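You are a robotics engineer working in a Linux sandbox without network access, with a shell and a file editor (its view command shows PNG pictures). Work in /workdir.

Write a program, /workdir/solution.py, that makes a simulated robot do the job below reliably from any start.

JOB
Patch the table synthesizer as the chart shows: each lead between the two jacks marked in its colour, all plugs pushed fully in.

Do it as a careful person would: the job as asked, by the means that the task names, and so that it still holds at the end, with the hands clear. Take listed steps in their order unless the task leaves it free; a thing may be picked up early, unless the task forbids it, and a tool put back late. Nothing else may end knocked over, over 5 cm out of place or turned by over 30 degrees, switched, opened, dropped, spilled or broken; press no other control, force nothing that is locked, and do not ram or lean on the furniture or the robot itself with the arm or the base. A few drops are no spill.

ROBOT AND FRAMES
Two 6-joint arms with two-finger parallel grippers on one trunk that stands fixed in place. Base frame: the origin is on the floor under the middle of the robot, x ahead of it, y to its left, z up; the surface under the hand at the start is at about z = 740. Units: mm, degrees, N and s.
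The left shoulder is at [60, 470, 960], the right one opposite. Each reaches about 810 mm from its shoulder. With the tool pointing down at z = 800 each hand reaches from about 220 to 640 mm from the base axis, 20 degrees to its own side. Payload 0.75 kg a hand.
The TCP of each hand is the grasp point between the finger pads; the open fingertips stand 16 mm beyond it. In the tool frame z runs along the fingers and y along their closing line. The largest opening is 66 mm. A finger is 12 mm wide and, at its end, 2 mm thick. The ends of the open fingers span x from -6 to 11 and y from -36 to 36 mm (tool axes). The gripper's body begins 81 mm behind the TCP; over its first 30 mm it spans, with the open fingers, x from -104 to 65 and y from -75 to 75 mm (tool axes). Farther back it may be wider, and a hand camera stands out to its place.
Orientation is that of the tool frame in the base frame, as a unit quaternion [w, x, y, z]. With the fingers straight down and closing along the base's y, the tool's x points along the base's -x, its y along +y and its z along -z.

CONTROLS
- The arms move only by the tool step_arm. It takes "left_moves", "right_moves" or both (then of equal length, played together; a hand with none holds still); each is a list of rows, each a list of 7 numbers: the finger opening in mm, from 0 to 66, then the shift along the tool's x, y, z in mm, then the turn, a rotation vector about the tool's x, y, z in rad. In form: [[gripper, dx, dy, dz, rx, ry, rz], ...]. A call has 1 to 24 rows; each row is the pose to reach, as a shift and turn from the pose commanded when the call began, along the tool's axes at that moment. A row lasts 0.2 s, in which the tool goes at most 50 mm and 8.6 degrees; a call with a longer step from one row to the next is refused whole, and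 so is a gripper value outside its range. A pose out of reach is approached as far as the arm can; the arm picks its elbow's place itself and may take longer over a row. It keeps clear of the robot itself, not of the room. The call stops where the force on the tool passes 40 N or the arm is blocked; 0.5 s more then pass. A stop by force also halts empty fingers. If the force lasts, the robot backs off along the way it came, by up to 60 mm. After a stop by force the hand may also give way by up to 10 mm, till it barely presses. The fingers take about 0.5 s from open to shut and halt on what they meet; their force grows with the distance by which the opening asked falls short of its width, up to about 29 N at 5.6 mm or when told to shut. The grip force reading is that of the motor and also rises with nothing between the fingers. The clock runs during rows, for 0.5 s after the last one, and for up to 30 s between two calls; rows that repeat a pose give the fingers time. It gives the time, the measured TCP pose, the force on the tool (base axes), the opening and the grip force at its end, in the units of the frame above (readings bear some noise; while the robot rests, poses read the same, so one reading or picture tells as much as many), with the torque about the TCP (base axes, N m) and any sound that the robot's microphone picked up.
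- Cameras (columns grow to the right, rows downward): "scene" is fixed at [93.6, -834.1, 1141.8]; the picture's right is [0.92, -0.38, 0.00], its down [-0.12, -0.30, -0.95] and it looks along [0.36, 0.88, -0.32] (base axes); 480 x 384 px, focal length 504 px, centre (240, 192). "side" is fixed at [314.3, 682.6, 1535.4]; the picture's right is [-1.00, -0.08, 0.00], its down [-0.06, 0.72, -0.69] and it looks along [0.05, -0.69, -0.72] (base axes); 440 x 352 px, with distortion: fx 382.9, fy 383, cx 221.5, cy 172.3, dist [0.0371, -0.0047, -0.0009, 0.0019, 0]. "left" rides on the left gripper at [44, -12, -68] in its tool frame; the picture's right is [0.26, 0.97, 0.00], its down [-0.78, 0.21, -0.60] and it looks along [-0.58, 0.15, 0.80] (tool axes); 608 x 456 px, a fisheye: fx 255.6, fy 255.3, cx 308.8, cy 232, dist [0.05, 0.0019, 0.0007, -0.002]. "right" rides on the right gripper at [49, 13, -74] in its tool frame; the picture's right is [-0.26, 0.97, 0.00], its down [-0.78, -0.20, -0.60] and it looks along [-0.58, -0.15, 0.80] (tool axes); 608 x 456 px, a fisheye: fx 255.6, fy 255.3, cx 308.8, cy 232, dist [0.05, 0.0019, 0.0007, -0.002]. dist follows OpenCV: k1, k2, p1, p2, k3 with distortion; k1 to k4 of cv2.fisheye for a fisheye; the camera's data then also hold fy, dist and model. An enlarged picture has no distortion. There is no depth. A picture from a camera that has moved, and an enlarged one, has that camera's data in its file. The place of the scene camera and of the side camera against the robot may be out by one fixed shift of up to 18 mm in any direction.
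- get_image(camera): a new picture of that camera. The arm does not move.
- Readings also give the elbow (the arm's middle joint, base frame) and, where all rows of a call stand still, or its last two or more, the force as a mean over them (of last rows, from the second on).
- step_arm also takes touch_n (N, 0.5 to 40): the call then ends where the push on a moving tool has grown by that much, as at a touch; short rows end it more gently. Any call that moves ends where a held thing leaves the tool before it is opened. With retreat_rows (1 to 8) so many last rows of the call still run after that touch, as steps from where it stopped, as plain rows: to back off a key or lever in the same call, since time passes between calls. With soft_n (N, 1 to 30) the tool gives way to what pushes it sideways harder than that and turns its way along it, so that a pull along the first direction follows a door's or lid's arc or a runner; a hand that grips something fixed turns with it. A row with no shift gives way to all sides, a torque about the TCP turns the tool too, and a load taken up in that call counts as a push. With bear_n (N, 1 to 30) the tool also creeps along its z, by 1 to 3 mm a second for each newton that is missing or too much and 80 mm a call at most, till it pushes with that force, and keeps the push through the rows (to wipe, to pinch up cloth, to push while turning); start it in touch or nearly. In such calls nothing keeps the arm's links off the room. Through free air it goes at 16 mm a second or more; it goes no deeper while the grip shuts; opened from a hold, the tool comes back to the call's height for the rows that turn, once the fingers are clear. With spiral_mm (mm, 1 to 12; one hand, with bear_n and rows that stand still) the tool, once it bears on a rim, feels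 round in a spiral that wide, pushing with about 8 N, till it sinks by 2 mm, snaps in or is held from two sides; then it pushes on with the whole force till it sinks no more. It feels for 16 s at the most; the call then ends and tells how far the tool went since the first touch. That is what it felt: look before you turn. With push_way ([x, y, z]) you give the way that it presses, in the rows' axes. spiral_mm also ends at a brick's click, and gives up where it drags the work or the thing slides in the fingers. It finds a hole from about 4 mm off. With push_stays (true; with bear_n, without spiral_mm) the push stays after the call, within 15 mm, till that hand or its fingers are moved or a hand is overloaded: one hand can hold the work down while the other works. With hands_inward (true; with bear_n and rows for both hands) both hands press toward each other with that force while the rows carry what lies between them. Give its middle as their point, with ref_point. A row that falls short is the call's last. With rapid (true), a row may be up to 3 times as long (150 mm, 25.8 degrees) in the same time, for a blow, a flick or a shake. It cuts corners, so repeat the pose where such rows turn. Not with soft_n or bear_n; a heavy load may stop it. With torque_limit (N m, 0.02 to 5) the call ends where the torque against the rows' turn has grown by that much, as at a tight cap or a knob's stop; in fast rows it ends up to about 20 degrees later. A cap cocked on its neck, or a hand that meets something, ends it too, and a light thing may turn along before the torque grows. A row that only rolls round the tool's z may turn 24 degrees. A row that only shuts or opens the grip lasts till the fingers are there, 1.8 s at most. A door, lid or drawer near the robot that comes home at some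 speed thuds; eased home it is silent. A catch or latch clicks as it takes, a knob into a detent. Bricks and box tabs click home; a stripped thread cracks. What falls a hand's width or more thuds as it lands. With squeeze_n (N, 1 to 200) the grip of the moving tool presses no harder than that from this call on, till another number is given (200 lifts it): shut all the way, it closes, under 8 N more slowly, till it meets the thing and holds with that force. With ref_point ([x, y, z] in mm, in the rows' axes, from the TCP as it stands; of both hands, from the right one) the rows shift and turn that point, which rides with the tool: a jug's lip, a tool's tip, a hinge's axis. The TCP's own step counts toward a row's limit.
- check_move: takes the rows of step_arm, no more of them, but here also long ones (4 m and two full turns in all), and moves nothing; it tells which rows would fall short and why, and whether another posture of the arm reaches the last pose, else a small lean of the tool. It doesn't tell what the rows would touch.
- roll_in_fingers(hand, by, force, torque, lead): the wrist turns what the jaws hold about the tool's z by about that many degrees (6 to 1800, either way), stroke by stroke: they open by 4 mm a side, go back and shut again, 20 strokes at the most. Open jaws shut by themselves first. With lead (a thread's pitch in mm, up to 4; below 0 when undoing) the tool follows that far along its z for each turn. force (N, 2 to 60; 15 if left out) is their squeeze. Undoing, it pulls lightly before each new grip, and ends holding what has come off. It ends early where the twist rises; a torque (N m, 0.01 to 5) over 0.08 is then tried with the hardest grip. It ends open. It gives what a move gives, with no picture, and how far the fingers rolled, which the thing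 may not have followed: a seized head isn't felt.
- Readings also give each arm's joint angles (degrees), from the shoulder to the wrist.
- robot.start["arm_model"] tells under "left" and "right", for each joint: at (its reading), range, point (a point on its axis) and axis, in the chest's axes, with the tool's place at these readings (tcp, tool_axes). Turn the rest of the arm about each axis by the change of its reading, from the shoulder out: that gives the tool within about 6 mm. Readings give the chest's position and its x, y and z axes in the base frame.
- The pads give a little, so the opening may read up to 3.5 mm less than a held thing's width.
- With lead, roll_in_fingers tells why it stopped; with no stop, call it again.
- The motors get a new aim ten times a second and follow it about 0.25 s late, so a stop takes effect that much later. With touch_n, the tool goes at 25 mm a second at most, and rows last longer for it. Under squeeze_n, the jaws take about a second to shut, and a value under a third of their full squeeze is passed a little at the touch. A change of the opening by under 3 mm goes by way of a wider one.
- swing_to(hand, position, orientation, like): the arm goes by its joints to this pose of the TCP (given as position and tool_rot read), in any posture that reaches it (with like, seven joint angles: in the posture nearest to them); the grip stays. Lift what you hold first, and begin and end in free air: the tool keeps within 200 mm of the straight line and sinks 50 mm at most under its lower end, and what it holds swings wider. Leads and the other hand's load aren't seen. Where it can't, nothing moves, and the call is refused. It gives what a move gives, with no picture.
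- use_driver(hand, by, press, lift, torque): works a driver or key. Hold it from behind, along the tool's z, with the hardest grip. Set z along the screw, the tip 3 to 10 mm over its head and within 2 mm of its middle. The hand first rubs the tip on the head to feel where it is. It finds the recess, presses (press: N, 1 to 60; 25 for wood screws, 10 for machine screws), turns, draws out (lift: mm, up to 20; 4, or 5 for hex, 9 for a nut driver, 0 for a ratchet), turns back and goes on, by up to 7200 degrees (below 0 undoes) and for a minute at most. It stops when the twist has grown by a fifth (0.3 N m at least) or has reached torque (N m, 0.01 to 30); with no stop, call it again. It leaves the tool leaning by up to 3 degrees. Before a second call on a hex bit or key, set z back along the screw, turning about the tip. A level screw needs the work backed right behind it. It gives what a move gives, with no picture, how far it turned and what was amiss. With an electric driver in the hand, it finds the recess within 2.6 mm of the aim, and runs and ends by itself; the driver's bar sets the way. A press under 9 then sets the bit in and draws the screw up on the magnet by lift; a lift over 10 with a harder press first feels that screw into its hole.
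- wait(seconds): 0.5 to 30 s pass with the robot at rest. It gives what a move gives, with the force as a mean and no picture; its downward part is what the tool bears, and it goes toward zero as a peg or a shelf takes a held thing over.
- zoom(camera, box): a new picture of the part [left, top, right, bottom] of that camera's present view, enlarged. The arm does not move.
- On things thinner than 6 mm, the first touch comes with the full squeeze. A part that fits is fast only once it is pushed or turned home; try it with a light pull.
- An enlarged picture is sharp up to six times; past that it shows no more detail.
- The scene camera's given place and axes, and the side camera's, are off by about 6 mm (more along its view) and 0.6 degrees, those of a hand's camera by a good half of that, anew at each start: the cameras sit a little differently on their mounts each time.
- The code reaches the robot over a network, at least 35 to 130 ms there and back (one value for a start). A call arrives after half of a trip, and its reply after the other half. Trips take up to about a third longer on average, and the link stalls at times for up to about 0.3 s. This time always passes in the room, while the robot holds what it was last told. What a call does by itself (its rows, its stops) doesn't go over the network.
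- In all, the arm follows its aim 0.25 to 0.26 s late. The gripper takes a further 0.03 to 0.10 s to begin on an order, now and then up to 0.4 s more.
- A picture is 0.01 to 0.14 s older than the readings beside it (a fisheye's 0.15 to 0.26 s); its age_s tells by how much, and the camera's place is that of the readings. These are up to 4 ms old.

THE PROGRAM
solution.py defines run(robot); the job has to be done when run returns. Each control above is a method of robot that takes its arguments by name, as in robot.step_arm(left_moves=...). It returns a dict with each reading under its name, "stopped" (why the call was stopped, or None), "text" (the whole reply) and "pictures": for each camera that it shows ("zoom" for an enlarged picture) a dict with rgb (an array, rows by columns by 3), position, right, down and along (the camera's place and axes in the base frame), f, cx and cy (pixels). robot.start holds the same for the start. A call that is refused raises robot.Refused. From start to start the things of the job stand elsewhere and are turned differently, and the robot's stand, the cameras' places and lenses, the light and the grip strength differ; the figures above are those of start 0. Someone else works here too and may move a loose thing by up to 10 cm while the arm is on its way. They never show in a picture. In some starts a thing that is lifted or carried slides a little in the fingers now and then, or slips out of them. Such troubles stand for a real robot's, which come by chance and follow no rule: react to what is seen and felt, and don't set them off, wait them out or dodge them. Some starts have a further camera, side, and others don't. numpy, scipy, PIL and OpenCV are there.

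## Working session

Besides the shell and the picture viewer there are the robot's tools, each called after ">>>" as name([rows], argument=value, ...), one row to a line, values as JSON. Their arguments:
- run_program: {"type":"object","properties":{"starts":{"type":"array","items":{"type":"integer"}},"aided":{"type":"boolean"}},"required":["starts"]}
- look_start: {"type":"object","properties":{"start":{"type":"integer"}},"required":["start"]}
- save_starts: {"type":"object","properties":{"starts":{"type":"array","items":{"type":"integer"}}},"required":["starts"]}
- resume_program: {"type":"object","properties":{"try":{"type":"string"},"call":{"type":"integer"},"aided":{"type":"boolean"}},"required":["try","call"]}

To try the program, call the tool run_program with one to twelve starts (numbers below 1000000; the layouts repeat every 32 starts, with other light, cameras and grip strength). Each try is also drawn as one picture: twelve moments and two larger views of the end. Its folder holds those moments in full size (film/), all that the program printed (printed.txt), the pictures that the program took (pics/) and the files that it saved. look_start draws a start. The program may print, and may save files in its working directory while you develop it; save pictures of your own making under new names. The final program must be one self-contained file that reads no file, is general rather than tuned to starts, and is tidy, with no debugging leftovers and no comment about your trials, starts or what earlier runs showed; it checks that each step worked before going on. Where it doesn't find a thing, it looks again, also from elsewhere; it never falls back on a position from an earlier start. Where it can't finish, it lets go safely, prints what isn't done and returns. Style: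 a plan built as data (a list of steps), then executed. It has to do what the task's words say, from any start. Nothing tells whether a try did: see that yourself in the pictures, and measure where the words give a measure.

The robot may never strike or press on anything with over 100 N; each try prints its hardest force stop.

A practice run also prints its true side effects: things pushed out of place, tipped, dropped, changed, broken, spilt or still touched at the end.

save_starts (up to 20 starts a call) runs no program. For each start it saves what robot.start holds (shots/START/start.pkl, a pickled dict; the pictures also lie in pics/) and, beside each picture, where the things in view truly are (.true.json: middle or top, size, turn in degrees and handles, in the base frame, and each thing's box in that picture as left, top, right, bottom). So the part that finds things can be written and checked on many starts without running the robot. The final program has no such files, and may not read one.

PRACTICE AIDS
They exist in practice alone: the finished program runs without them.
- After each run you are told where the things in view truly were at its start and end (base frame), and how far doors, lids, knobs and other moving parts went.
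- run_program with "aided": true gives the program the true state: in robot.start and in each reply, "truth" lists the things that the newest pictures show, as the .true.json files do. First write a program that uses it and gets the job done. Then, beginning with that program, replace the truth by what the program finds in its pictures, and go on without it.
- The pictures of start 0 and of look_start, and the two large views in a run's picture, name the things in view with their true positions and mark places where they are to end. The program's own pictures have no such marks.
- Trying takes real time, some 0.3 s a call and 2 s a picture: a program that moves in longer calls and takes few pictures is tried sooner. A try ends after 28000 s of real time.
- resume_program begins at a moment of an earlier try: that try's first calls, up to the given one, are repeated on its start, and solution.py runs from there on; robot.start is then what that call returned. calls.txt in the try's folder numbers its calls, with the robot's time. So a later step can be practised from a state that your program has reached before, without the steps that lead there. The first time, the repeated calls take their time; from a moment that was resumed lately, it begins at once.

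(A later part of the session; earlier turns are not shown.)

```bash
cd /workdir; ls; wc -l src/*; cat src/00_head.py src/40_arm.py src/50_hand.py
```

```text
__pycache__
dev
old
pics
runs
shots
solution.py
src
start0
view
   10 src/00_head.py
  152 src/10_geometry.py
   15 src/12_search.py
   47 src/15_outline.py
  132 src/20_panel.py
   38 src/25_gripper.py
  180 src/30_plug.py
   48 src/32_held.py
   65 src/35_chart.py
   78 src/40_arm.py
  178 src/50_hand.py
  134 src/60_bench.py
  519 src/70_job.py
   35 src/80_run.py
 1631 total
import contextlib
import copy

import cv2
import numpy as np
from scipy.optimize import linear_sum_assignment
from scipy.spatial.transform import Rotation

cv2.setNumThreads(1)

# ---------------------------------------------------------------- the arms

JOINTS = [0, 1, 3, 4, 5, 6]
SOFTNESS = np.radians([0.22, 0.22, 0.25, 0.4, 0.4, 0.4]) / 1000  # per N mm


class Linkage:
    """One arm's kinematics in the base frame."""

    def __init__(self, model, chest):
        points = np.array(model["point"])
        upper = points[3] - points[1]
        self.shoulder = np.round(chest) + points[1]
        self.lengths = norm(np.array([upper, points[5] - points[3], model["tcp"] - points[5]]))
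        ahead = np.cross(model["axis"][1], UP)
        self.crook = np.arctan2(upper @ ahead, upper[2]) - np.radians(model["at"][1])
        self.limits = np.radians(model["range"])[JOINTS]

    def tool(self, q):
        waist = about_z(-q[0])
        forearm = waist @ about_y(q[1] + q[2])
        axes = forearm @ about_z(-q[3]) @ about_y(q[4]) @ about_z(-q[5])
        links = [waist @ about_y(q[1] + self.crook)[:, 2], forearm[:, 2], axes[:, 2]]
        return Pose(axes, self.shoulder + self.lengths @ links)

    def joints(self, tool):
        upper, fore, hand = self.lengths
        wrist = tool.p - hand * tool.R[:, 2] - self.shoulder
        bend = np.arccos(np.clip((wrist @ wrist - upper ** 2 - fore ** 2) / (2 * upper * fore), -1, 0.985))
        lean = np.arctan2(np.hypot(*wrist[:2]), wrist[2]) - np.arctan2(fore * np.sin(bend), upper + fore * np.cos(bend))
        waist = np.arctan2(wrist[1], wrist[0])
        m = (about_z(waist) @ about_y(lean + bend)).T @ tool.R
        return np.array([-waist, lean - self.crook, bend + self.crook, -np.arctan2(m[1, 2], m[0, 2]),
                         np.arccos(np.clip(m[2, 2], -1, 1)), -np.arctan2(m[2, 1], -m[2, 0])])

    def lags(self, q):
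        """The angles by which the joints rest behind their aims after turning backward, and forward."""
        tool = self.tool(q)
        outreach = norm((tool([0, 0, -0.6 * self.lengths[2]]) - self.shoulder)[:2]) - 330
        return np.radians([[-0.14, -0.93 - 0.0047 * outreach, -0.38, -0.13, -0.2, -0.1],
                           [0.14, 0.81 - 0.0013 * outreach, 0.38, 0.13, 0.2, 0.1]])

    def give(self, q, force):
        """The angles by which the joints give when the fingers push with this force."""
        return SOFTNESS * (force @ slopes_of(lambda angles: self.tool(angles)(HINGE), q, np.full(6, 1e-4)))


class Calibration:
    """A Kalman filter over the panel's pose and each arm's joint offsets and camera mount."""

    ARM_SPREAD = np.repeat([0.04, 6, 0.008], [6, 3, 3])

    def __init__(self):
        self.state = np.zeros(28)
        self.spread = np.r_[60, 60, 2, 0.2, self.ARM_SPREAD, self.ARM_SPREAD]
        self.covariance = np.diag(self.spread ** 2)

    @staticmethod
    def panel(state):
        return Pose(about_z(state[3]), state[:3])

    def allow_shift(self, distance):
        """Allows for the synthesizer having been pushed about this far."""
        self.covariance = self.covariance + np.diag(np.r_[distance, distance, 0, distance / 300, np.zeros(24)] ** 2)

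    def expect(self, measure, noise):
        """The slopes and the covariance of something that depends on the state."""
        slopes = slopes_of(measure, self.state, self.spread * 1e-3)
        covariance = slopes @ self.covariance @ slopes.T
        return slopes, covariance + np.diag(np.square(noise) + 0.005 * np.diag(covariance))

    def learn(self, slopes, before, change, after):
        """Takes in that the thing expected turned out changed by so much, with this covariance."""
        gain = self.covariance @ slopes.T @ np.linalg.inv(before)
        self.state = self.state + gain @ change
        self.covariance = self.covariance - gain @ (before - after) @ gain.T


def tool_axes(facing, lean=0.0, sway=0.0):
    """Fingers down and the camera looking toward `facing`; a lean points the fingers that way too."""
    axes = about_z(np.radians(facing)) @ turn([np.radians(sway), 0, 0]) @ about_y(-np.radians(lean))
    return axes * [-1, 1, -1]


def placed(axes, point, on_tool=GRIP):
    """The tool's pose that brings a point of the tool to a point of the room."""
    return Pose(axes, point - axes @ on_tool)


def raised(pose, height):
    return pose.shifted(UP * max(height - pose(GRIP)[2], 0))


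class Hand:
    """One arm with its gripper and camera. Poses are true ones, in the panel's frame."""

    def __init__(self, robot, name, calibration):
        self.robot, self.name, self.calibration = robot, name, calibration
        self.side = 1 if name == "left" else -1
        first = 4 if name == "left" else 16
        self.offsets, self.mount_error = slice(first, first + 6), slice(first + 6, first + 12)
        self.linkage = Linkage(robot.start["arm_model"][name], robot.start["chest position"])
        self.note(robot.start)
        self.aim, self.opening, self.heard = self.reading, 66.0, set()
        self.lens = View(robot.start["pictures"][name])
        self.told_mount = self.reading.inverse() @ self.lens.told

    def __str__(self):
        return self.name

    def note(self, reply):
        self.reply = reply
        axes = Rotation.from_quat(np.roll(reply[self.name + "_tool_rot"], -1)).as_matrix()
        self.reading = Pose(axes, reply[self.name + "_position"])
        self.angles = self.linkage.joints(self.reading)
        self.gap = reply[self.name + "_finger_gap"]

    def holds_plug(self):
        return self.opening == 0 and 9 < self.gap < 12.8

    def tool_at(self, angles, state):
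        return Calibration.panel(state).inverse() @ self.linkage.tool(angles + state[self.offsets])

    def mount_at(self, state):
        return self.told_mount.nudged(state[self.mount_error])

    @property
    def pose(self):
        return self.tool_at(self.angles, self.calibration.state)

    @property
    def mount(self):
        return self.mount_at(self.calibration.state)

    def angles_for(self, pose):
        state = self.calibration.state
        return self.linkage.joints(Calibration.panel(state) @ pose) - state[self.offsets]

    def strain(self, pose):
        """A cost for the arm's posture at this pose; infinite where it is out of reach."""
        q = self.angles_for(pose)
        low, high = self.linkage.limits.T
        ease = np.degrees(min(3 * min(*(q - low), *(high - q)) - 0.1, q[2] - 0.42, q[4] - 0.25, 1.6 - abs(q[3])))
        return max(12 - ease, 0) ** 2 / 25 if ease > 0 else np.inf

    def way_through(self, goals, pace):
        """Joint angles along straight lines through the goals, one set for each row."""
        way, here = [], self.angles
        for goal in goals:
            there = self.angles_for(goal)
            start, end = self.linkage.tool(here).p, self.linkage.tool(there).p
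            turns = [self.linkage.tool(q).R for q in np.linspace(here, there, 5)]
            swing = sum(norm(turn_vector(a.T @ b)) for a, b in zip(turns, turns[1:]))
            count = int(max(norm(end - start) / pace, swing / 0.135)) + 1
            for part in np.arange(1, count) / count:
                axes = self.linkage.tool(here + (there - here) * part).R
                angles = self.linkage.joints(Pose(axes, start + (end - start) * part))
                way.append(np.clip(angles, *(self.linkage.limits + [0.02, -0.02]).T))
            way.append(there)
            here = there
        return way

    def move(self, *goals, opening=None, pace=42, rest=0, push=None, **options):
        """Goes through the goals, aiming each joint ahead by its lag. Tells whether it got there unhindered.

        Moves that may end in touch with something give the force with which to push on it.
        """
        self.opening = self.opening if opening is None else opening
        force = Calibration.panel(self.calibration.state).R @ (np.zeros(3) if push is None else push)
        aims, last, trend = [self.aim], self.angles, np.full(6, 0.5)
        for angles in self.way_through(goals, pace):
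            trend, last = np.clip(trend + (angles - last) / 0.003, 0, 1), angles
            backward, forward = self.linkage.lags(angles)
            aim = self.linkage.tool(angles + backward + trend * (forward - backward) + self.linkage.give(angles, force))
            previous, twist = aims[-1], aims[-1].twist_to(aim)
            count = int(max(norm(twist[:3]) / 49, norm(twist[3:]) / 0.148)) + 1
            aims += [previous.nudged(twist * (i + 1) / count) for i in range(count)]
        unhindered = self.play(aims[1:] + aims[-1:] * rest or aims, options)
        trusted = [1, trend[1] > 0.9, 1, 1, 1, 1]
        miss = self.linkage.tool(last).twist_to(self.linkage.tool(last + (self.angles - last) * trusted))
        if unhindered and goals and push is None and norm(miss[:3]) < 15:
            self.aim = self.aim.nudged(0.4 * miss)
        return unhindered

    def play(self, aims, options):
        while aims:
            steps = [self.aim.inverse() @ aim for aim in aims[:20]]
            rows = [[float(v) for v in (self.opening, *step.p, *turn_vector(step.R))] for step in steps]
            self.note(self.robot.step_arm(**{self.name + "_moves": rows}, **options))
            self.aim, aims = aims[len(rows) - 1], aims[len(rows):]
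            self.heard |= {sound for sound in ("snap", "pop") if sound in self.reply["text"]}
            if self.reply["stopped"] or "out of reach" in self.reply["text"]:
                self.aim = self.reading
                return False
        return True

    def picture(self, around=None, size=180):
        """A picture from the hand's camera, enlarged round a point if one is given."""
        self.lens.pose = self.pose @ self.mount
        if around is None:
            return View(self.robot.get_image(camera=self.name)["pictures"][self.name], self.lens.pose)
        limit = np.array(self.lens.rgb.shape[1::-1]) - size
        corner = np.clip(self.lens.project(around) - np.divide(size, 2), 0, limit)
        box = [int(v) for v in (*corner, *(corner + size))]
        return View(self.robot.zoom(camera=self.name, box=box)["pictures"]["zoom"], self.lens.pose)

    def hidden(self, view):
        """The pixels of a picture just taken that show the fingers or the lens's rim."""
        mask = finger_mask(view, view.pose @ self.mount.inverse(), self.gap)
        return mask | ~view.shows(np.stack(np.indices(mask.shape)[::-1], -1))

    def take_bearings(self, view, jacks, shifts):
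        """Corrects the view's pose and the calibration by these jacks. Tells whether it could.

        Of the distances by which the synthesizer may have shifted, it takes the least that suits the picture.
        """
        def expectation(shift):
            self.calibration.covariance = known
            self.calibration.allow_shift(shift)
            return self.calibration.expect(lambda state: guess.twist_to(self.tool_at(self.angles, state) @ self.mount_at(state)),
                                           [0.7, 0.7, 1.2, 0.003, 0.003, 0.003])

        guess, known = view.pose, self.calibration.covariance
        seen = identify_jacks(view, expectation(max(shifts))[1], jacks)
        for shift in shifts if seen else ():
            (rough, points, bearings), (slopes, before) = seen, expectation(shift)
            pose, after, _ = fit_camera(rough, guess, np.linalg.inv(before), points, bearings, 0.001, 8)
            change, misfits = guess.twist_to(pose), norm(bearings - bearing_model(pose, points)[0])
            if np.quantile(misfits, 0.3, method="lower") < 0.003 and change @ np.linalg.solve(before, change) < 14 + shift:
                self.calibration.learn(slopes, before, change, after)
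                view.pose = pose
                return True
        self.calibration.covariance = known
        return False

    def sight_fingertips(self):
        """How clearly the fingertips' outline shows, and where the point between them lies in the camera's axes."""
        view, mount = self.picture(self.pose(GRIP), 220), self.mount
        view.pose = mount
        grey = cv2.GaussianBlur(cv2.cvtColor(view.rgb, cv2.COLOR_RGB2GRAY).astype(np.float32), (0, 0), 1)
        field = -np.minimum(grey / (0.7 * np.percentile(grey, 90)), 1)
        points = np.concatenate([np.linspace(*edge, 14)[1:-1] for edge in FINGER_EDGES]) + [0, self.gap / 2, 0]
        runs = np.repeat(FINGER_EDGES[:, 1] - FINGER_EDGES[:, 0], 12, 0)
        points, runs = np.r_[points, points * [1, -1, 1]], np.r_[runs, runs * [-1, 1, -1]]
        pairs = np.stack([points, points + unit(np.cross(points - mount.p, runs))], 1)
        shifts = np.mgrid[-8:9:1.3, -8:9:1.3, -21:22:3].reshape(3, -1).T @ mount.R.T
        best = shifts[np.argmax(contrast(field, view.project(pairs[::2] + shifts[:, None, None]), 1.2))]
        shift = fit_outline(lambda by: view.project(pairs + by), field, best, [3, 3, 3], (2, 1, 1, 0.5))
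        return contrast(field, view.project(pairs + shift), 0.4), mount.inverse()(GRIP + shift)

    def learn_mount(self, grip):
        """Takes in where the camera sees the point between the fingertips."""
        slopes, before = self.calibration.expect(lambda state: self.mount_at(state).inverse()(GRIP), np.full(3, 0.25))
        self.calibration.learn(slopes, before, grip - self.mount.inverse()(GRIP), np.zeros((3, 3)))
```

```bash
cd /workdir; cat src/60_bench.py src/80_run.py
```

```text
# ---------------------------------------------------------------- choosing poses

SLANT = 40  # the angle between the fingers and a plug that is ready to go in
SLANTS = (25, 50)  # the range of that angle that will do
BEHIND = 4  # how far the middle of a held plug is to lie behind the hinge
AJAR = 21  # the opening with which the fingers go round a plug
OVERHEAD = 150  # above the loops of the seated leads
CARRYING = 120  # the height at which a plug is carried over the panel
HANGING = 270  # the height at which a lead hangs free of the table
SPAN = 225  # how far from a cheek a plug can sit while the other one stays on the table


def held_at(slant):
    axis = np.array([np.sin(np.radians(slant)), 0, np.cos(np.radians(slant))])
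    return Plug(HINGE - BEHIND * axis, axis)


def upright(held, facing, point):
    """The tool's pose that stands the held plug upright with its tip at this point."""
    axes = tool_axes(facing, slant_of(held))
    return placed(turn(np.cross(axes @ held.axis, -UP)) @ axes, point, held.at(PIN))


def seated_in(jack):
    return Plug(JACKS[jack] + BODY * UP, -UP)


def cheapest(options):
    """Of (cost, choice) pairs, the one of least cost; (inf, None) where none will do."""
    return min([(np.inf, None), *options], key=lambda option: option[0])


class Bench:
    """What stands where, and which poses of a hand keep clear of it."""

    def __init__(self):
        self.chart = CHART_STAND
        self.seated = {}  # jack: colour
        self.loose = {}  # colour: plugs, as last seen
        self.veer = 0  # degrees by which to change the usual approach to a jack

    def crowding(self, hand, poses, gap, but=None):
        """How badly the hand would be hemmed in at each of these poses."""
        balls = hand_balls(gap, hand.mount)
        points = np.array([pose(balls[:, :3]) for pose in poses])
        margins = balls[:, 3] + np.clip((8 - balls[:, 2]) / 5, -2, 8)
        clearance = np.min([points[..., 2] - TABLE, outside(self.chart.inverse()(points), CHART_BOX),
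                            *(outside(points, box) for box in CASE)], 0)
        cost = np.max(np.maximum(margins - clearance, 0), 1) ** 2
        rods = [(knob, UP, 5, 11, 0.5) for knob in KNOBS]
        rods += [(plug.at(-9), plug.axis, 18, RADIUS, 0.15) for plugs in self.loose.values() for plug in plugs
                 if but is None or norm(plug.middle - but.middle) > 9]
        rods += [(JACKS[jack], UP, *shape) for jack in self.seated if but is None or norm(seated_in(jack).middle - but.middle) > 9
                 for shape in ((23, RADIUS + 1, 0.5), (36, 3, 0.1), (65, 6, 0.005))]
        for foot, way, length, radius, weight in rods:
            if norm(foot - points[:, 0]).min() < 150:
                offsets = points - foot
                distance = norm(offsets - np.clip(offsets @ way, 0, length)[..., None] * way) - radius
                cost += weight * np.max(np.maximum(np.maximum(margins, 3) - distance, 0), 1) ** 2
        return cost

    def best_of(self, hand, options, gap, but=None):
        """Of (cost, pose, choice) triples, the cost and choice of the best one within reach."""
        options = [(cost + hand.strain(pose), pose, choice) for cost, pose, choice in options]
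        options = [option for option in options if np.isfinite(option[0])]
        crowding = self.crowding(hand, [option[1] for option in options], gap, but) if options else []
        return cheapest((cost + more, choice) for (cost, _, choice), more in zip(options, crowding))

    @staticmethod
    def roughly(hand, point, facing, lean, on_tool=GRIP):
        """An easy pose that brings a point of the tool to this point, turned about as asked; None if there is none."""
        options = [((turned ** 2 + 2 * leaned ** 2 + 2 * sway ** 2) / 300,
                    placed(tool_axes(facing + turned, lean + leaned, sway), np.array(point, float), on_tool))
                   for turned in (-50, -20, 0, 20, 50) for leaned in (-24, -12, 0, 12, 24, 40) for sway in (-24, -12, 0, 12, 24)]
        return cheapest((cost + hand.strain(pose), pose) for cost, pose in options)[1]

    def grasp(self, hand, plug):
        """The cost and the pose of the best grip on a plug, with its pin on the camera's side."""
        tips = np.array([(x, y, 16) for x in (-1.5, 8.2) for y in (-8, 8)])
        options = []
        for tilt in range(0, 66, 8):
            for way in np.linspace(0, 360, 1 + tilt // 2, endpoint=False):
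                fingers = heading(way) * np.sin(np.radians(tilt)) - UP * np.cos(np.radians(tilt))
                slant, across = angle_between(fingers, plug.axis), unit(np.cross(fingers, plug.axis))
                if not SLANT - 6 < slant < (115 if tilt < 50 else SLANTS[1]):
                    continue
                axes = np.column_stack([np.cross(across, fingers), across, fingers])
                roll = abs(hand.angles_for(Pose(axes, plug.middle))[5] - hand.angles[5])
                for skewed, aside in ((0, 0), (0, -2.5), (0, 2.5), (-0.17, 0), (0.17, 0)):
                    pose = placed(axes @ about_z(skewed), plug.middle + aside * across, held_at(slant).middle)
                    ground = min(ground_under(plug.middle), plug.middle[2] - RADIUS)
                    back = max(ground + 0.5 - pose(tips)[:, 2].min(), 0) / -fingers[2]
                    cost = (tilt / 22) ** 2 + back ** 2 + abs(aside) / 6 + 10 * abs(skewed) + 2.5 * (slant > SLANT + 6)
                    pose = pose.shifted(-back * fingers)
                    if back < 3.5:
                        options.append((cost + roll / 2, pose, pose))
        return self.best_of(hand, options, AJAR, plug)

    def facing(self, hand, held, jack, anchor=None):
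        """The cost and the facing with which the hand best seats the held plug in this jack."""
        def cost(facing):
            behind = 0 if anchor is None else max(angle_between(heading(facing), JACKS[anchor] - JACKS[jack]) - 100, 0)
            return ((facing + (15 + self.veer) * hand.side) / 50) ** 2 + (behind / 50) ** 2

        bottom = JACKS[jack] - (PIN - BODY) * UP
        return self.best_of(hand, [(cost(facing), upright(held, facing, bottom), facing)
                                   for facing in range(-120, 121, 6)], AJAR - 3, seated_in(jack))

    def ledge(self, hand, anchor):
        """The best place on the synthesizer's edge for turning the held plug, and the facing there."""
        places = [([FRONT, y, 0], 0) for y in range(-126, 127, 14)]
        places += [([x, FLANK * hand.side, CASE[1, 1, 2]], -90 * hand.side) for x in range(-48, 113, 16)]
        options = []
        for edge, facing in places:
            cost = norm(hand.pose.p - edge) / 30
            cost += sum(3 * (norm(JACKS[jack] - edge - 25 * heading(facing)) < 20) for jack in self.seated)
            if anchor is not None:
                cost += max(norm(JACKS[anchor] - edge) - 180, 0) / 8
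            pose = placed(tool_axes(facing, 20), edge - 14 * heading(facing) - 25 * UP)
            options.append((cost, pose, (np.array(edge), facing)))
        return self.best_of(hand, options, 12)[1]

    def resting_place(self, hand, anchor):
        """A pose in which the hand can lay the held plug on the table."""
        places = [(0, [x, (FLANK + 60) * hand.side, TABLE + 25]) for x in (0, 50)]
        places += [(15, [FRONT - 35, y, TABLE + 25]) for y in range(-150, 151, 50)]
        options = []
        for cost, place in places:
            if anchor is not None:
                cost += abs(norm(JACKS[anchor] - place) - 170) / 8
            pose = placed(tool_axes(0, 10), place)
            options.append((cost, pose, pose))
        return self.best_of(hand, options, AJAR)[1]

# ---------------------------------------------------------------- the plan

VEERS = (0, 0, 45, -45)  # one for each try at a step
ROUNDS = 3
TIME_LIMIT = 2400  # seconds after which no further try begins


def execute(robot, job, plan):
    """Carries out the steps, each a function and its arguments. Tells whether all of them worked."""
    worked = []
    for step, *arguments in plan:
        for job.bench.veer in VEERS:
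            if job.active.reply["clock"] > TIME_LIMIT and step != job.park:
                return False
            try:
                worked.append(step(*arguments))
                break
            except (Setback, robot.Refused) as setback:
                print(step.__name__, *arguments, "-", setback)
                with contextlib.suppress(robot.Refused):
                    job.recover(arguments[0] if step == job.patch else None)
    return len(worked) == len(plan)


def run(robot):
    job = Job(robot)
    preparation = [(step, hand) for hand in job.hands for step in (job.calibrate, job.survey)] + [(job.read_chart,)]
    if execute(robot, job, preparation):
        patching = [(job.patch, colour) for colour in job.order()] + [(job.inspect,)]
        for _ in range(ROUNDS):
            if any(job.open_jacks(colour) for colour in COLOURS):
                execute(robot, job, patching)
    execute(robot, job, [(job.park, hand) for hand in job.hands])
    undone = [colour for colour in COLOURS if not job.patches or job.open_jacks(colour)]
    print("Not patched: " + ", ".join(undone) if undone else "All leads are patched.")
```

```bash
cd /workdir; sed -n 1,290p src/70_job.py
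```

```text
# ---------------------------------------------------------------- the job

# Looks over the table: the x and y looked at, facing, lean and distance; y and facing count toward the hand's side.
LOOKS = [(50, 275, 90, 0, 230), (20, 195, -90, 20, 230), (-85, 90, 0, 20, 230), (50, 70, 0, 12, 270),
         (-100, 200, -40, 5, 230), (170, 170, -30, 10, 280), (50, 420, 90, 0, 260)]
OVERVIEWS = [(-10, 20, -10, 20, 290), (-30, 120, -10, 10, 320), (30, -60, -20, 30, 320), (-90, 0, 0, 5, 300)]
POSTURES = [(-80, 30, 0, 20, 210), (0, 60, -60, 5, 200), (-10, 30, -25, 42, 150), (0, 70, 40, 15, 190)]
INSPECTIONS = [(0, 70, 0, 20, 330), (0, 70, -20, 50, 330), (0, 70, -50, 25, 300), (0, 70, 30, 25, 300)]
SHIFTS = (0.5, 1.5, 5, 15, 50)  # how far the synthesizer may have been pushed, the likeliest first


class Setback(Exception):
    """A step did not work out."""


class Job:
    def __init__(self, robot):
        self.calibration, self.bench = Calibration(), Bench()
        self.calibration.state[:3] = 450, 0, 740 - TABLE
        self.hands = [Hand(robot, name, self.calibration) for name in ("left", "right")]
        self.active, self.parked = self.hands[0], set()
        self.patches = {}  # colour: its two jacks
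        self.whereabouts = {}  # colour: about where a loose plug is to be expected
        self.sureness = {}  # colour: how much that spot looked like a plug
        self.crossings = set()

    # ------------------------------------------------------------ getting about

    def travel(self, hand, *goals, height=OVERHEAD, **options):
        """Goes up to this height, across, and down through the goals."""
        near = norm((hand.pose.p - goals[0].p)[:2]) < 40 and abs(hand.angles_for(goals[0])[5] - hand.angles[5]) < 1.5
        if not hand.move(*([] if near else [raised(hand.pose, height), raised(goals[0], height)]), *goals, rest=1, **options):
            raise Setback(f"the {hand.name} hand was stopped on its way")

    def park(self, hand):
        if hand not in self.parked:
            aside = Pose(tool_axes(10 * hand.side), [340, 450 * hand.side, 990])
            self.travel(hand, Calibration.panel(self.calibration.state).inverse() @ aside)
            self.parked.add(hand)

    def use(self, hand):
        """Makes room for this hand."""
        self.park(self.other(hand))
        self.parked.discard(hand)
        self.active = hand

    def other(self, hand):
        return self.hands[hand is self.hands[0]]

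    def look(self, hand, x, y, facing, lean, distance, z=0, **options):
        """A picture of a place; y and the facing count toward the hand's own side."""
        eye = hand.mount.p + distance * unit([-0.13, 0, 1])
        pose = self.bench.roughly(hand, (x, y * hand.side, z), facing * hand.side, lean, eye)
        if pose is not None:
            self.use(hand)
            self.travel(hand, pose, **options)
        return hand.picture()

    # ------------------------------------------------------------ finding things

    def take_bearings(self, hand, view, shifts=SHIFTS[:2]):
        return hand.take_bearings(view, np.delete(JACKS, list(self.bench.seated), 0), shifts)

    def find_panel(self, hand, **options):
        """Looks for the jacks wherever they may have got to and, if too few of them show, near where they were."""
        for shifts in (SHIFTS, SHIFTS[:3]):
            for look in OVERVIEWS:
                if self.take_bearings(hand, self.look(hand, *look, **options), shifts):
                    return
        raise Setback("the synthesizer's jacks are not to be seen")

    def calibrate(self, hand):
        """Measures the arm's errors against the panel, and the camera's place against the fingertips."""
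        self.find_panel(hand, opening=50)
        sightings = [hand.sight_fingertips() for look in POSTURES if self.take_bearings(hand, self.look(hand, *look, height=0))]
        clarity, grip = max(sightings, key=lambda sighting: sighting[0], default=(0, None))
        if len(sightings) < 3 or clarity < 0.35:
            raise Setback(f"the {hand.name} hand could not be measured against the panel")
        hand.learn_mount(grip)

    def survey(self, hand):
        """Notes which leads lie on this hand's side, and which lie on top of others."""
        self.look(hand, 50, 320, 90, 0, 330, TABLE, opening=66, height=0)
        for x in (-45, 145):
            view = hand.picture(np.array([x, 300 * hand.side, TABLE]), 230)
            fields = colour_fields(view, hand.hidden(view), darkness=0.7)
            self.crossings |= crossings(fields)
            for colour, field in fields.items():
                for score, spot, _ in spot_plugs(view, field, lambda point: self.may_be_plug(view, point))[:1]:
                    if score > self.sureness.get(colour, 0):
                        self.sureness[colour], self.whereabouts[colour] = score, spot

    def read_chart(self):
        readings = []
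        for hand in (self.active, self.other(self.active)):
            for aside, distance in ((0, 430), (20, 390), (-70, 480)):
                x, y, z = self.bench.chart.p
                self.look(hand, x, y * hand.side + aside, -10, 60, distance, z + 10, opening=66)
                view = hand.picture(self.bench.chart.p, np.array([300, 200]))
                chart = locate_chart(view, self.bench.chart)
                if chart is not None:
                    self.bench.chart = chart
                    readings.append(ink_misfits(view, chart, hand.hidden(view)))
                    self.patches = patches_from(np.ma.masked_invalid(readings).mean(0).filled(1))
                if self.patches:
                    return
        raise Setback("the chart could not be read")

    def may_be_plug(self, view, spot):
        """Whether a loose plug could lie at this spot, with nothing else on the line of sight to it."""
        others = [*(KNOBS + 7 * UP), *self.bench.chart(CHART_MARKS), *(JACKS[jack] + z * UP for jack in self.bench.seated for z in (7, 20))]
        return (-230 < spot[0] < 320 and abs(spot[1]) < 520
                and norm(np.cross(others - spot, unit(spot - view.pose.p))).min() > 8)

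    def close_up(self, hand, spot, colour):
        """The plugs of this colour in an enlarged picture of a spot, the picture and its field. Notes their neighbours too."""
        distance = norm(spot - hand.pose(hand.mount.p))
        view = hand.picture(spot, int(np.clip(80 * hand.lens.focal[0] / distance, 70, 200)))
        fields = colour_fields(view, hand.hidden(view))
        found = {name: find_plugs(view, field, lambda point: self.may_be_plug(view, point)) for name, field in fields.items()}
        self.bench.loose = {name: [plug for plug in plugs if plug.support > 0.55] for name, plugs in found.items()}
        return found[colour], view, fields[colour]

    def search(self, colour):
        """A hand and a loose plug of this colour that it can take; None if no look shows one."""
        expected = self.whereabouts.get(colour, np.zeros(3))[:2]
        looks = sorted(((hand, look) for hand in self.hands for look in LOOKS),
                       key=lambda pair: norm(expected * [1, pair[0].side] - pair[1][:2]))
        options = []
        for count, (hand, look) in enumerate(looks if self.anchor(colour) is None else looks[:4]):
            view = self.look(hand, *look, opening=66)
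            if look[1] < FLANK:
                self.take_bearings(hand, view)
            field = colour_fields(view, hand.hidden(view), [colour])[colour]
            spots = spot_plugs(view, field, lambda point: self.may_be_plug(view, point))
            seen = []
            for _, spot, _ in sorted(spots, key=lambda find: norm(find[1][:2] - expected) / 600 - find[0])[:4]:
                if any(norm(np.cross(spot - plug.middle, unit(spot - view.pose.p))) < 15 for plug in seen):
                    continue
                for plug in self.close_up(hand, spot, colour)[0]:
                    if plug.support > 0.55:
                        seen.append(plug)
                        options += [(self.bench.grasp(taker, plug)[0] + 150 * (1 - plug.support) ** 2
                                     + 10 * (self.jack_for(taker, colour) is None) + (taker is not hand), (taker, plug))
                                    for taker in self.hands]
                if sum(plug.support > 0.7 for plug in seen) >= len(self.open_jacks(colour)):
                    break
            cost, choice = cheapest(options)
            if cost < 22 + 7 * count:
                self.whereabouts[colour] = choice[1].middle
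                return choice
        return None

    def open_jacks(self, colour):
        return [jack for jack in self.patches[colour] if jack not in self.bench.seated]

    def anchor(self, colour):
        """The jack that holds this lead's other plug, if any."""
        return next((jack for jack in self.patches.get(colour, ()) if jack in self.bench.seated), None)

    def effort(self, hand, jack, held=None):
        """The cost of seating a plug in this jack, should it slip a little the worse way."""
        return self.bench.facing(hand, held_at((slant_of(held) if held else SLANT) - 2), jack)[0]

    def jack_for(self, hand, colour, held=None):
        """The open jack of this colour that suits the hand best; None if the other hand had better do it."""
        jacks = self.open_jacks(colour)
        rival = min(self.effort(self.other(hand), jack) for jack in jacks)
        if len(jacks) == 2:
            jacks = [jack for jack in jacks if FLANK - JACKS[jack, 1] * hand.side < SPAN or rival > 25]
        options = [(self.effort(hand, jack, held), jack) for jack in jacks]
        return cheapest((cost - JACKS[jack] @ [0.13, 0.1 * hand.side, 0], jack) for cost, jack in options if cost < rival + 25)[1]

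    def landing(self, hand, colour, jack):
        """A free place beside the synthesizer for the second plug of a lead whose first goes into this jack."""
        others = [spot for other, spot in self.whereabouts.items() if other != colour and self.open_jacks(other)]
        places = [np.array([x, (FLANK + 60) * hand.side, TABLE]) for x in range(-10, 71, 10)]
        return min(places, key=lambda place: abs(place[0] - JACKS[jack, 0]) / 3
                   + sum(max(75 - norm(place - spot), 0) for spot in others))

    # ------------------------------------------------------------ handling plugs

    def sight(self, hand, plug, colour):
        """The plug as a new, enlarged picture shows it; None if it is not there."""
        found, view, field = self.close_up(hand, plug.middle, colour)
        seen = cheapest((norm(near.middle - plug.middle) - 40 * near.support, near) for near in found)[1]
        return plug_by_edges(view, field, [plug, seen or plug]) if colour == "black" else seen

    def approach(self, hand, plug, colour):
        """Brings the open fingers just short of the plug. Gives the pose that grips it and the plug as seen from there."""
        self.use(hand)
        for count in range(5):
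            pose = self.bench.grasp(hand, plug)[1]
            if pose is None:
                break
            standoff = pose.shifted(-32 * pose.R[:, 2])
            if norm(standoff.p - hand.pose.p) < 12 and np.abs(hand.angles_for(standoff) - hand.angles).max() < 0.4:
                return pose, plug
            self.travel(hand, standoff.shifted(25 * UP), standoff, opening=32)
            before, plug = plug, self.sight(hand, plug, colour)
            if plug is None:
                raise Setback("the plug is not where it was seen")
            if count and norm(plug.middle - before.middle) < 3 and angle_between(plug.axis, before.axis) < 8:
                return pose.shifted(plug.middle - before.middle), plug
        raise Setback("the plug is out of reach")

    def straddle(self, hand, pose):
        hand.move(pose, pace=8, push=0 * UP)
        if norm(hand.pose(GRIP) - pose(GRIP)) > 1.5:
            hand.move(pose, pace=8, push=np.clip(pose(GRIP) - hand.pose(GRIP), -2, 2))

    def pick(self, hand, plug, colour):
        """Grips the plug and lifts it. Gives the angle at which it lies in the fingers."""
        pose, plug = self.approach(hand, plug, colour)
        hand.move(pose.shifted(-18 * pose.R[:, 2]), opening=AJAR, pace=12)
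        self.straddle(hand, pose)
        for _ in range(2 if plug.axis[2] < -0.3 else 0):  # a plug on its tip slides when the hand meets its lead
            now = self.sight(hand, plug, colour) or plug
            ray = now.middle - hand.pose(hand.mount.p)
            slide = now.middle - plug.middle - ray * (now.middle - plug.middle)[2] / ray[2]
            if not 2.5 < norm(slide) < 25:
                break
            pose, plug = pose.shifted(slide), Plug(plug.middle + slide, plug.axis)
            self.straddle(hand, pose)
        self.bench.loose.clear()
        self.grip(hand)
        if plug.axis[2] < -0.85 and ground_under(plug.middle) == 0:
            self.draw_up(hand)
        else:
            hand.move(hand.pose.shifted(25 * UP - 10 * pose.R[:, 2]), pace=20)
        self.check_grip(hand)
        return angle_between(pose.R[:, 2], plug.axis)

    def pull_out(self, hand, jack, proud=0.0):
        """Draws out the plug that stands in this jack, so many mm short of home. Gives how it lies in the fingers."""
        facing = self.bench.facing(hand, held_at(SLANT), jack)[1]
        if facing is None:
            raise Setback("the jack is out of reach")
        pose = upright(held_at(SLANT), facing, JACKS[jack] + (BODY - PIN + proud) * UP)
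        standoff = pose.shifted(-35 * pose.R[:, 2])
        self.use(hand)
        self.travel(hand, pose.shifted(-100 * pose.R[:, 2]), standoff, opening=AJAR)
        self.check_bearings(hand, standoff)
        self.straddle(hand, pose)
        self.grip(hand)
        self.bench.seated.pop(jack, None)
        self.draw_up(hand)
        return self.held_plug(hand, held_at(SLANT))

    def draw_up(self, hand):
        """Pulls the held plug out of a jack, in short steps since it jams unless the pull is straight."""
        start, heard, force, height = hand.pose, set(hand.heard), 2, 0
        self.calibration.allow_shift(1)
        while height < PIN - BODY:
            if force > 24:
                raise Setback("the plug is stuck")
            hand.move(start.shifted((height + 6) * UP), pace=3, push=force * UP, squeeze_n=200)
            self.check_grip(hand)
            before, height = height, hand.pose(GRIP)[2] - start(GRIP)[2]
            force += 4 * (height < before + 2)
        hand.move(start.shifted(40 * UP), pace=15)
        hand.heard = heard

    def grip(self, hand):
        hand.move(opening=0, squeeze_n=200)
        self.check_grip(hand)

    def check_grip(self, hand):
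        if not hand.holds_plug():
            raise Setback(f"the fingers stand {hand.gap} mm apart, which is not a plug")

    def carry(self, hand, pose, anchor=None):
        """Takes the held plug to this pose. It keeps the anchor ahead of the fingers, lest the lead wind round them."""
        goals = [raised(pose, CARRYING), pose]
        if anchor is not None:
            start, end = (np.array([hand.pose(GRIP), pose(GRIP)]) - JACKS[anchor]) * [1, 1, 0]
            gate = goals[0].shifted(50 * np.cross(UP, pose.R[:, 1]) - end)
            if (start @ pose.R[:, 1]) * (end @ pose.R[:, 1]) < 0 and np.isfinite(hand.strain(gate)):
                goals.insert(0, gate)
        self.travel(hand, *goals, height=CARRYING, pace=32)
        self.check_grip(hand)
        self.check_bearings(hand, pose)

    def hang_out(self, hand, x, y):
        """Lifts the lead by the held plug till it hangs free, and lands its other plug at this place."""
        here = hand.pose(GRIP)
        places = [(*here[:2], HANGING), (x, y, HANGING), (x, y, CARRYING + 10)]
        if here[1] * hand.side < FLANK - 100:
            places[:1] = [(*here[:2], CARRYING), (FRONT - 40, here[1], HANGING), (FRONT - 40, y, HANGING)]
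        poses = [self.bench.roughly(hand, place, -20 * hand.side, SLANT) for place in places]
```

```bash
cd /workdir; sed -n '290,$p' src/70_job.py
```

```text
        poses = [self.bench.roughly(hand, place, -20 * hand.side, SLANT) for place in places]
        for pose in poses:
            if pose is not None and not hand.move(pose, pace=30):
                raise Setback("the lead could not be lifted")

    def turn_plug(self, hand, anchor):
        """Loosens the grip and wipes the plug's tail over the synthesizer's edge, so that its pin swings down."""
        ledge = self.bench.ledge(hand, anchor)
        if ledge is None:
            raise Setback("the synthesizer's edge is out of reach")
        edge, facing = ledge

        def at(x, z):
            return placed(tool_axes(facing, 20), edge + x * heading(facing) + z * UP)

        self.carry(hand, at(-13, 100))
        hand.move(at(-13, 35), pace=32)
        hand.move(at(-12, 12), squeeze_n=4, rest=1)
        hand.move(at(-11, -3), at(-9, -12), at(-7, -21), at(-4.5, -22), pace=6, push=0 * UP)
        hand.move(at(-16, -20), squeeze_n=200, pace=6)
        hand.move(at(-20, 50))

    def make_ready(self, hand, held, anchor):
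        """Turns the held plug till it points the way to go in. Gives how it then lies in the fingers."""
        for _ in range(2):
            if slant_of(held) > SLANTS[1]:
                self.turn_plug(hand, anchor)
                held = self.held_plug(hand, held_at(SLANT))
        self.check_slant(held)
        return held

    def check_slant(self, held):
        if not SLANTS[0] - 5 < slant_of(held) < SLANTS[1] + 6:
            raise Setback("the plug lies askew in the fingers")

    def check_bearings(self, hand, pose):
        """Makes sure that the hand is at this pose, even if the synthesizer has been moved."""
        if not self.take_bearings(hand, hand.picture()):
            self.find_panel(hand)
            self.travel(hand, pose)

    def held_plug(self, hand, expected):
        """How the plug lies in the fingers. Where the picture is unclear, what was expected counts for more."""
        self.check_grip(hand)
        view = hand.picture(hand.pose(HINGE), 170)
        held = find_held_plug(view, hand.mount, expected, 10)
        if held.support < 0.5:
            same, turned = find_held_plug(view, hand.mount, expected, 2), find_held_plug(view, hand.mount, held_at(70), 25)
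            held = cheapest([(-held.support, held), (-same.support - 0.04, same), (0.08 - turned.support, turned)])[1]
        if held.support < 0.3:
            raise Setback("no plug shows between the fingers")
        return held

    def ease_in(self, hand, held, facing, mouth):
        """Sets the pin on a jack's mouth and presses lightly. Tells whether it sank in."""
        hand.move(upright(held, facing, mouth + 3 * UP), pace=3)
        tip, force, drag = np.zeros(3), 2, 0
        while force < 8 and drag < 9:
            push = np.r_[-np.clip(1.5 * tip[:2], -2.5, 2.5), -force - drag]
            hand.move(upright(held, facing, mouth + (min(tip[2], 0) - 1) * UP), pace=3, push=push)
            tip = hand.pose(held.at(PIN)) - mouth
            if tip[2] < -2.5:
                return True
            if tip[2] > 0.8:  # a lead bears the hand up
                drag += 1.5
            else:
                force *= 1.37
        return False

    def enter(self, hand, held, jack, anchor):
        """Brings the pin into this jack. Gives the pose of the hand in which the plug would be home."""
        facing = self.bench.facing(hand, held, jack, anchor)[1]
        if facing is None:
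            raise Setback("the jack is out of reach")
        before = upright(held, facing, JACKS[jack] - 18 * heading(facing) + 32 * UP)
        self.carry(hand, before, anchor)
        for offset in [0, 0] + [heading(angle) for angle in (0, 120, 240)]:
            hand.move(before, upright(held, facing, JACKS[jack] + 8 * UP), pace=15, rest=1)
            self.take_bearings(hand, hand.picture())
            held = self.held_plug(hand, held)
            self.check_slant(held)
            if self.ease_in(hand, held, facing, JACKS[jack] + offset):
                return upright(held, facing, JACKS[jack] + offset + (BODY - PIN) * UP)
            hand.move(hand.pose.shifted(15 * UP), pace=15, push=0 * UP)
            self.calibration.allow_shift(0.7)
        raise Setback("the pin would not enter its jack")

    def seat(self, hand, held, jack, colour):
        """Pushes the held plug into this jack till it snaps home, and lets go."""
        for _ in range(2):
            hand.heard.discard("snap")
            home = self.enter(hand, held, jack, self.anchor(colour))
            for force, wiggle in ((10, 0), (16, 0), (17, 3), (17, -3), (23, 0)):
                hand.move(home, pace=3, push=np.array([wiggle, -wiggle * hand.side, -force]))
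                if "snap" in hand.heard:
                    self.bench.seated[jack] = colour
                    self.let_go(hand)
                    return
            self.draw_up(hand)
        raise Setback("the plug would not snap home")

    def let_go(self, hand):
        hand.move(hand.pose, push=0 * UP)
        hand.move(opening=AJAR)
        back = hand.pose.shifted(-90 * hand.pose.R[:, 2])
        hand.move(back, back.shifted(30 * UP), pace=25)

    def hand_over(self, hand, held, colour):
        """Stands the plug loosely in a free jack, from which the other hand takes it."""
        taker, anchor = self.other(hand), self.anchor(colour)
        near = JACKS[self.open_jacks(colour)].mean(0) if anchor is not None else [FRONT, 60 * hand.side, 0]
        jack = cheapest((self.effort(hand, jack, held) + self.effort(taker, jack) + norm(JACKS[jack] - near) / 30, jack)
                        for jack in range(len(JACKS)) if jack not in self.bench.seated)[1]
        if jack is None:
            raise Setback("no free jack is within reach of both hands")
        if anchor is None:
            self.hang_out(hand, FRONT - 30, JACKS[jack, 1] + 100 * hand.side)
        home = self.enter(hand, held, jack, anchor)
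        hand.move(home.shifted(4 * UP), pace=3, push=-UP)
        proud = np.clip(hand.pose(GRIP)[2] - home(GRIP)[2], 0, 5)
        self.let_go(hand)
        self.whereabouts[colour] = JACKS[jack]
        return taker, self.pull_out(taker, jack, proud)

    def hand_for(self, jack):
        return min(self.hands, key=lambda hand: self.effort(hand, jack) - hand.side * JACKS[jack, 1] / 5)

    def take(self, colour):
        """Takes a loose plug of this lead or, failing that, its seated one. Gives the hand and how the plug lies in it."""
        anchor, found = self.anchor(colour), self.search(colour)
        if found is None and anchor is None:
            raise Setback("no loose plug was found within reach")
        if found is None:
            hand = self.hand_for(anchor)
            return hand, self.pull_out(hand, anchor)
        hand, plug = found
        held = held_at(self.pick(hand, plug, colour))
        if slant_of(held) <= SLANTS[1]:
            held = self.held_plug(hand, held)
        return hand, self.make_ready(hand, held, anchor)

    def plug_in(self, colour):
        """Seats a plug of this lead."""
        hand, held = self.take(colour)
        if self.jack_for(hand, colour, held) is None:
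            hand, held = self.hand_over(hand, held, colour)
        jack = self.jack_for(hand, colour, held)
        if jack is None:
            raise Setback("the jack is out of reach")
        if self.anchor(colour) is None:
            self.whereabouts[colour] = self.landing(hand, colour, jack)
            self.hang_out(hand, *self.whereabouts[colour][:2])
            held = self.make_ready(hand, self.held_plug(hand, held), None)
        self.seat(hand, held, jack, colour)

    # ------------------------------------------------------------ the steps of the plan

    def patch(self, colour):
        """Seats both plugs of this lead."""
        for _ in range(3):
            if self.open_jacks(colour):
                self.plug_in(colour)
            if any("pop" in hand.heard for hand in self.hands):
                self.inspect()
        if self.open_jacks(colour):
            raise Setback("one end is still loose")

    def heights_of_plugs(self, hand, jacks):
        """How far short of home the plugs in these jacks stand; None for those that are gone."""
        heights = np.arange(-1.5, 12, 0.5)
        fits, views = np.zeros((len(jacks), len(heights))), 0
        for look in INSPECTIONS:
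            if self.take_bearings(hand, self.look(hand, *look, opening=66)):
                view, views = hand.picture(np.array([0, look[1] * hand.side, BODY]), 200), views + 1
                self.take_bearings(hand, view)
                fields = colour_fields(view, hand.hidden(view))
                fits = np.maximum(fits, [standing_in(view, fields[self.bench.seated[jack]], jack, heights) for jack in jacks])
            home = fits[:, heights < 2.5].max(1)
            if np.all(home > np.maximum(fits.max(1) - 0.1, 0.25)):
                break
        if not views:
            raise Setback("the plugs could not be inspected")
        return [None if fit.max() < 0.15 else heights[fit.argmax()] * (fit.max() > there + 0.1) for fit, there in zip(fits, home)]

    def inspect(self):
        """Strikes off the plugs that have come out, and seats anew those that stand proud."""
        heights = {}
        for hand in (self.active, self.other(self.active)):
            hand.heard.clear()
            jacks = [jack for jack in self.bench.seated if JACKS[jack, 1] * hand.side > 0]
            if jacks:
                heights.update(zip(jacks, self.heights_of_plugs(hand, jacks)))
        for jack, height in heights.items():
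            if height != 0:
                colour, hand = self.bench.seated.pop(jack), self.hand_for(jack)
                self.whereabouts[colour] = JACKS[jack]
                if height:
                    self.seat(hand, self.pull_out(hand, jack, height), jack, colour)

    def recover(self, colour):
        """Frees the working hand: lays down a plug that it holds and turns out of any lead that holds it."""
        hand = self.active
        with contextlib.suppress(Setback):
            self.check_grip(hand)
            self.draw_up(hand)
            pose = self.bench.resting_place(hand, self.anchor(colour))
            if pose is not None and hand.move(raised(hand.pose, CARRYING), raised(pose, CARRYING), pace=32):
                hand.move(pose, pace=15, push=0 * UP)
        if hand.opening == 0:
            self.let_go(hand)
        clear = self.bench.roughly(hand, raised(hand.pose, OVERHEAD)(GRIP), -(15 + self.bench.veer) * hand.side, 10)
        if clear is not None:
            hand.move(raised(hand.pose, CARRYING))
            hand.move(clear)

    def order(self):
        """The colours: leads that lie on top before those below, and far jacks before those in front of them."""
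        def cost(colour):
            jacks, others = self.patches[colour], [other for other in left if other != colour]
            covered = sum((colour, other) in self.crossings for other in others)
            behind = sum(jack - 1 in self.patches[other] for jack in jacks if jack % ROWS for other in others)
            return covered, behind, -JACKS[list(jacks)].mean(0) @ heading(37)

        left, ordered = list(self.patches), []
        while left:
            ordered.append(min(left, key=cost))
            left.remove(ordered[-1])
        return ordered
```

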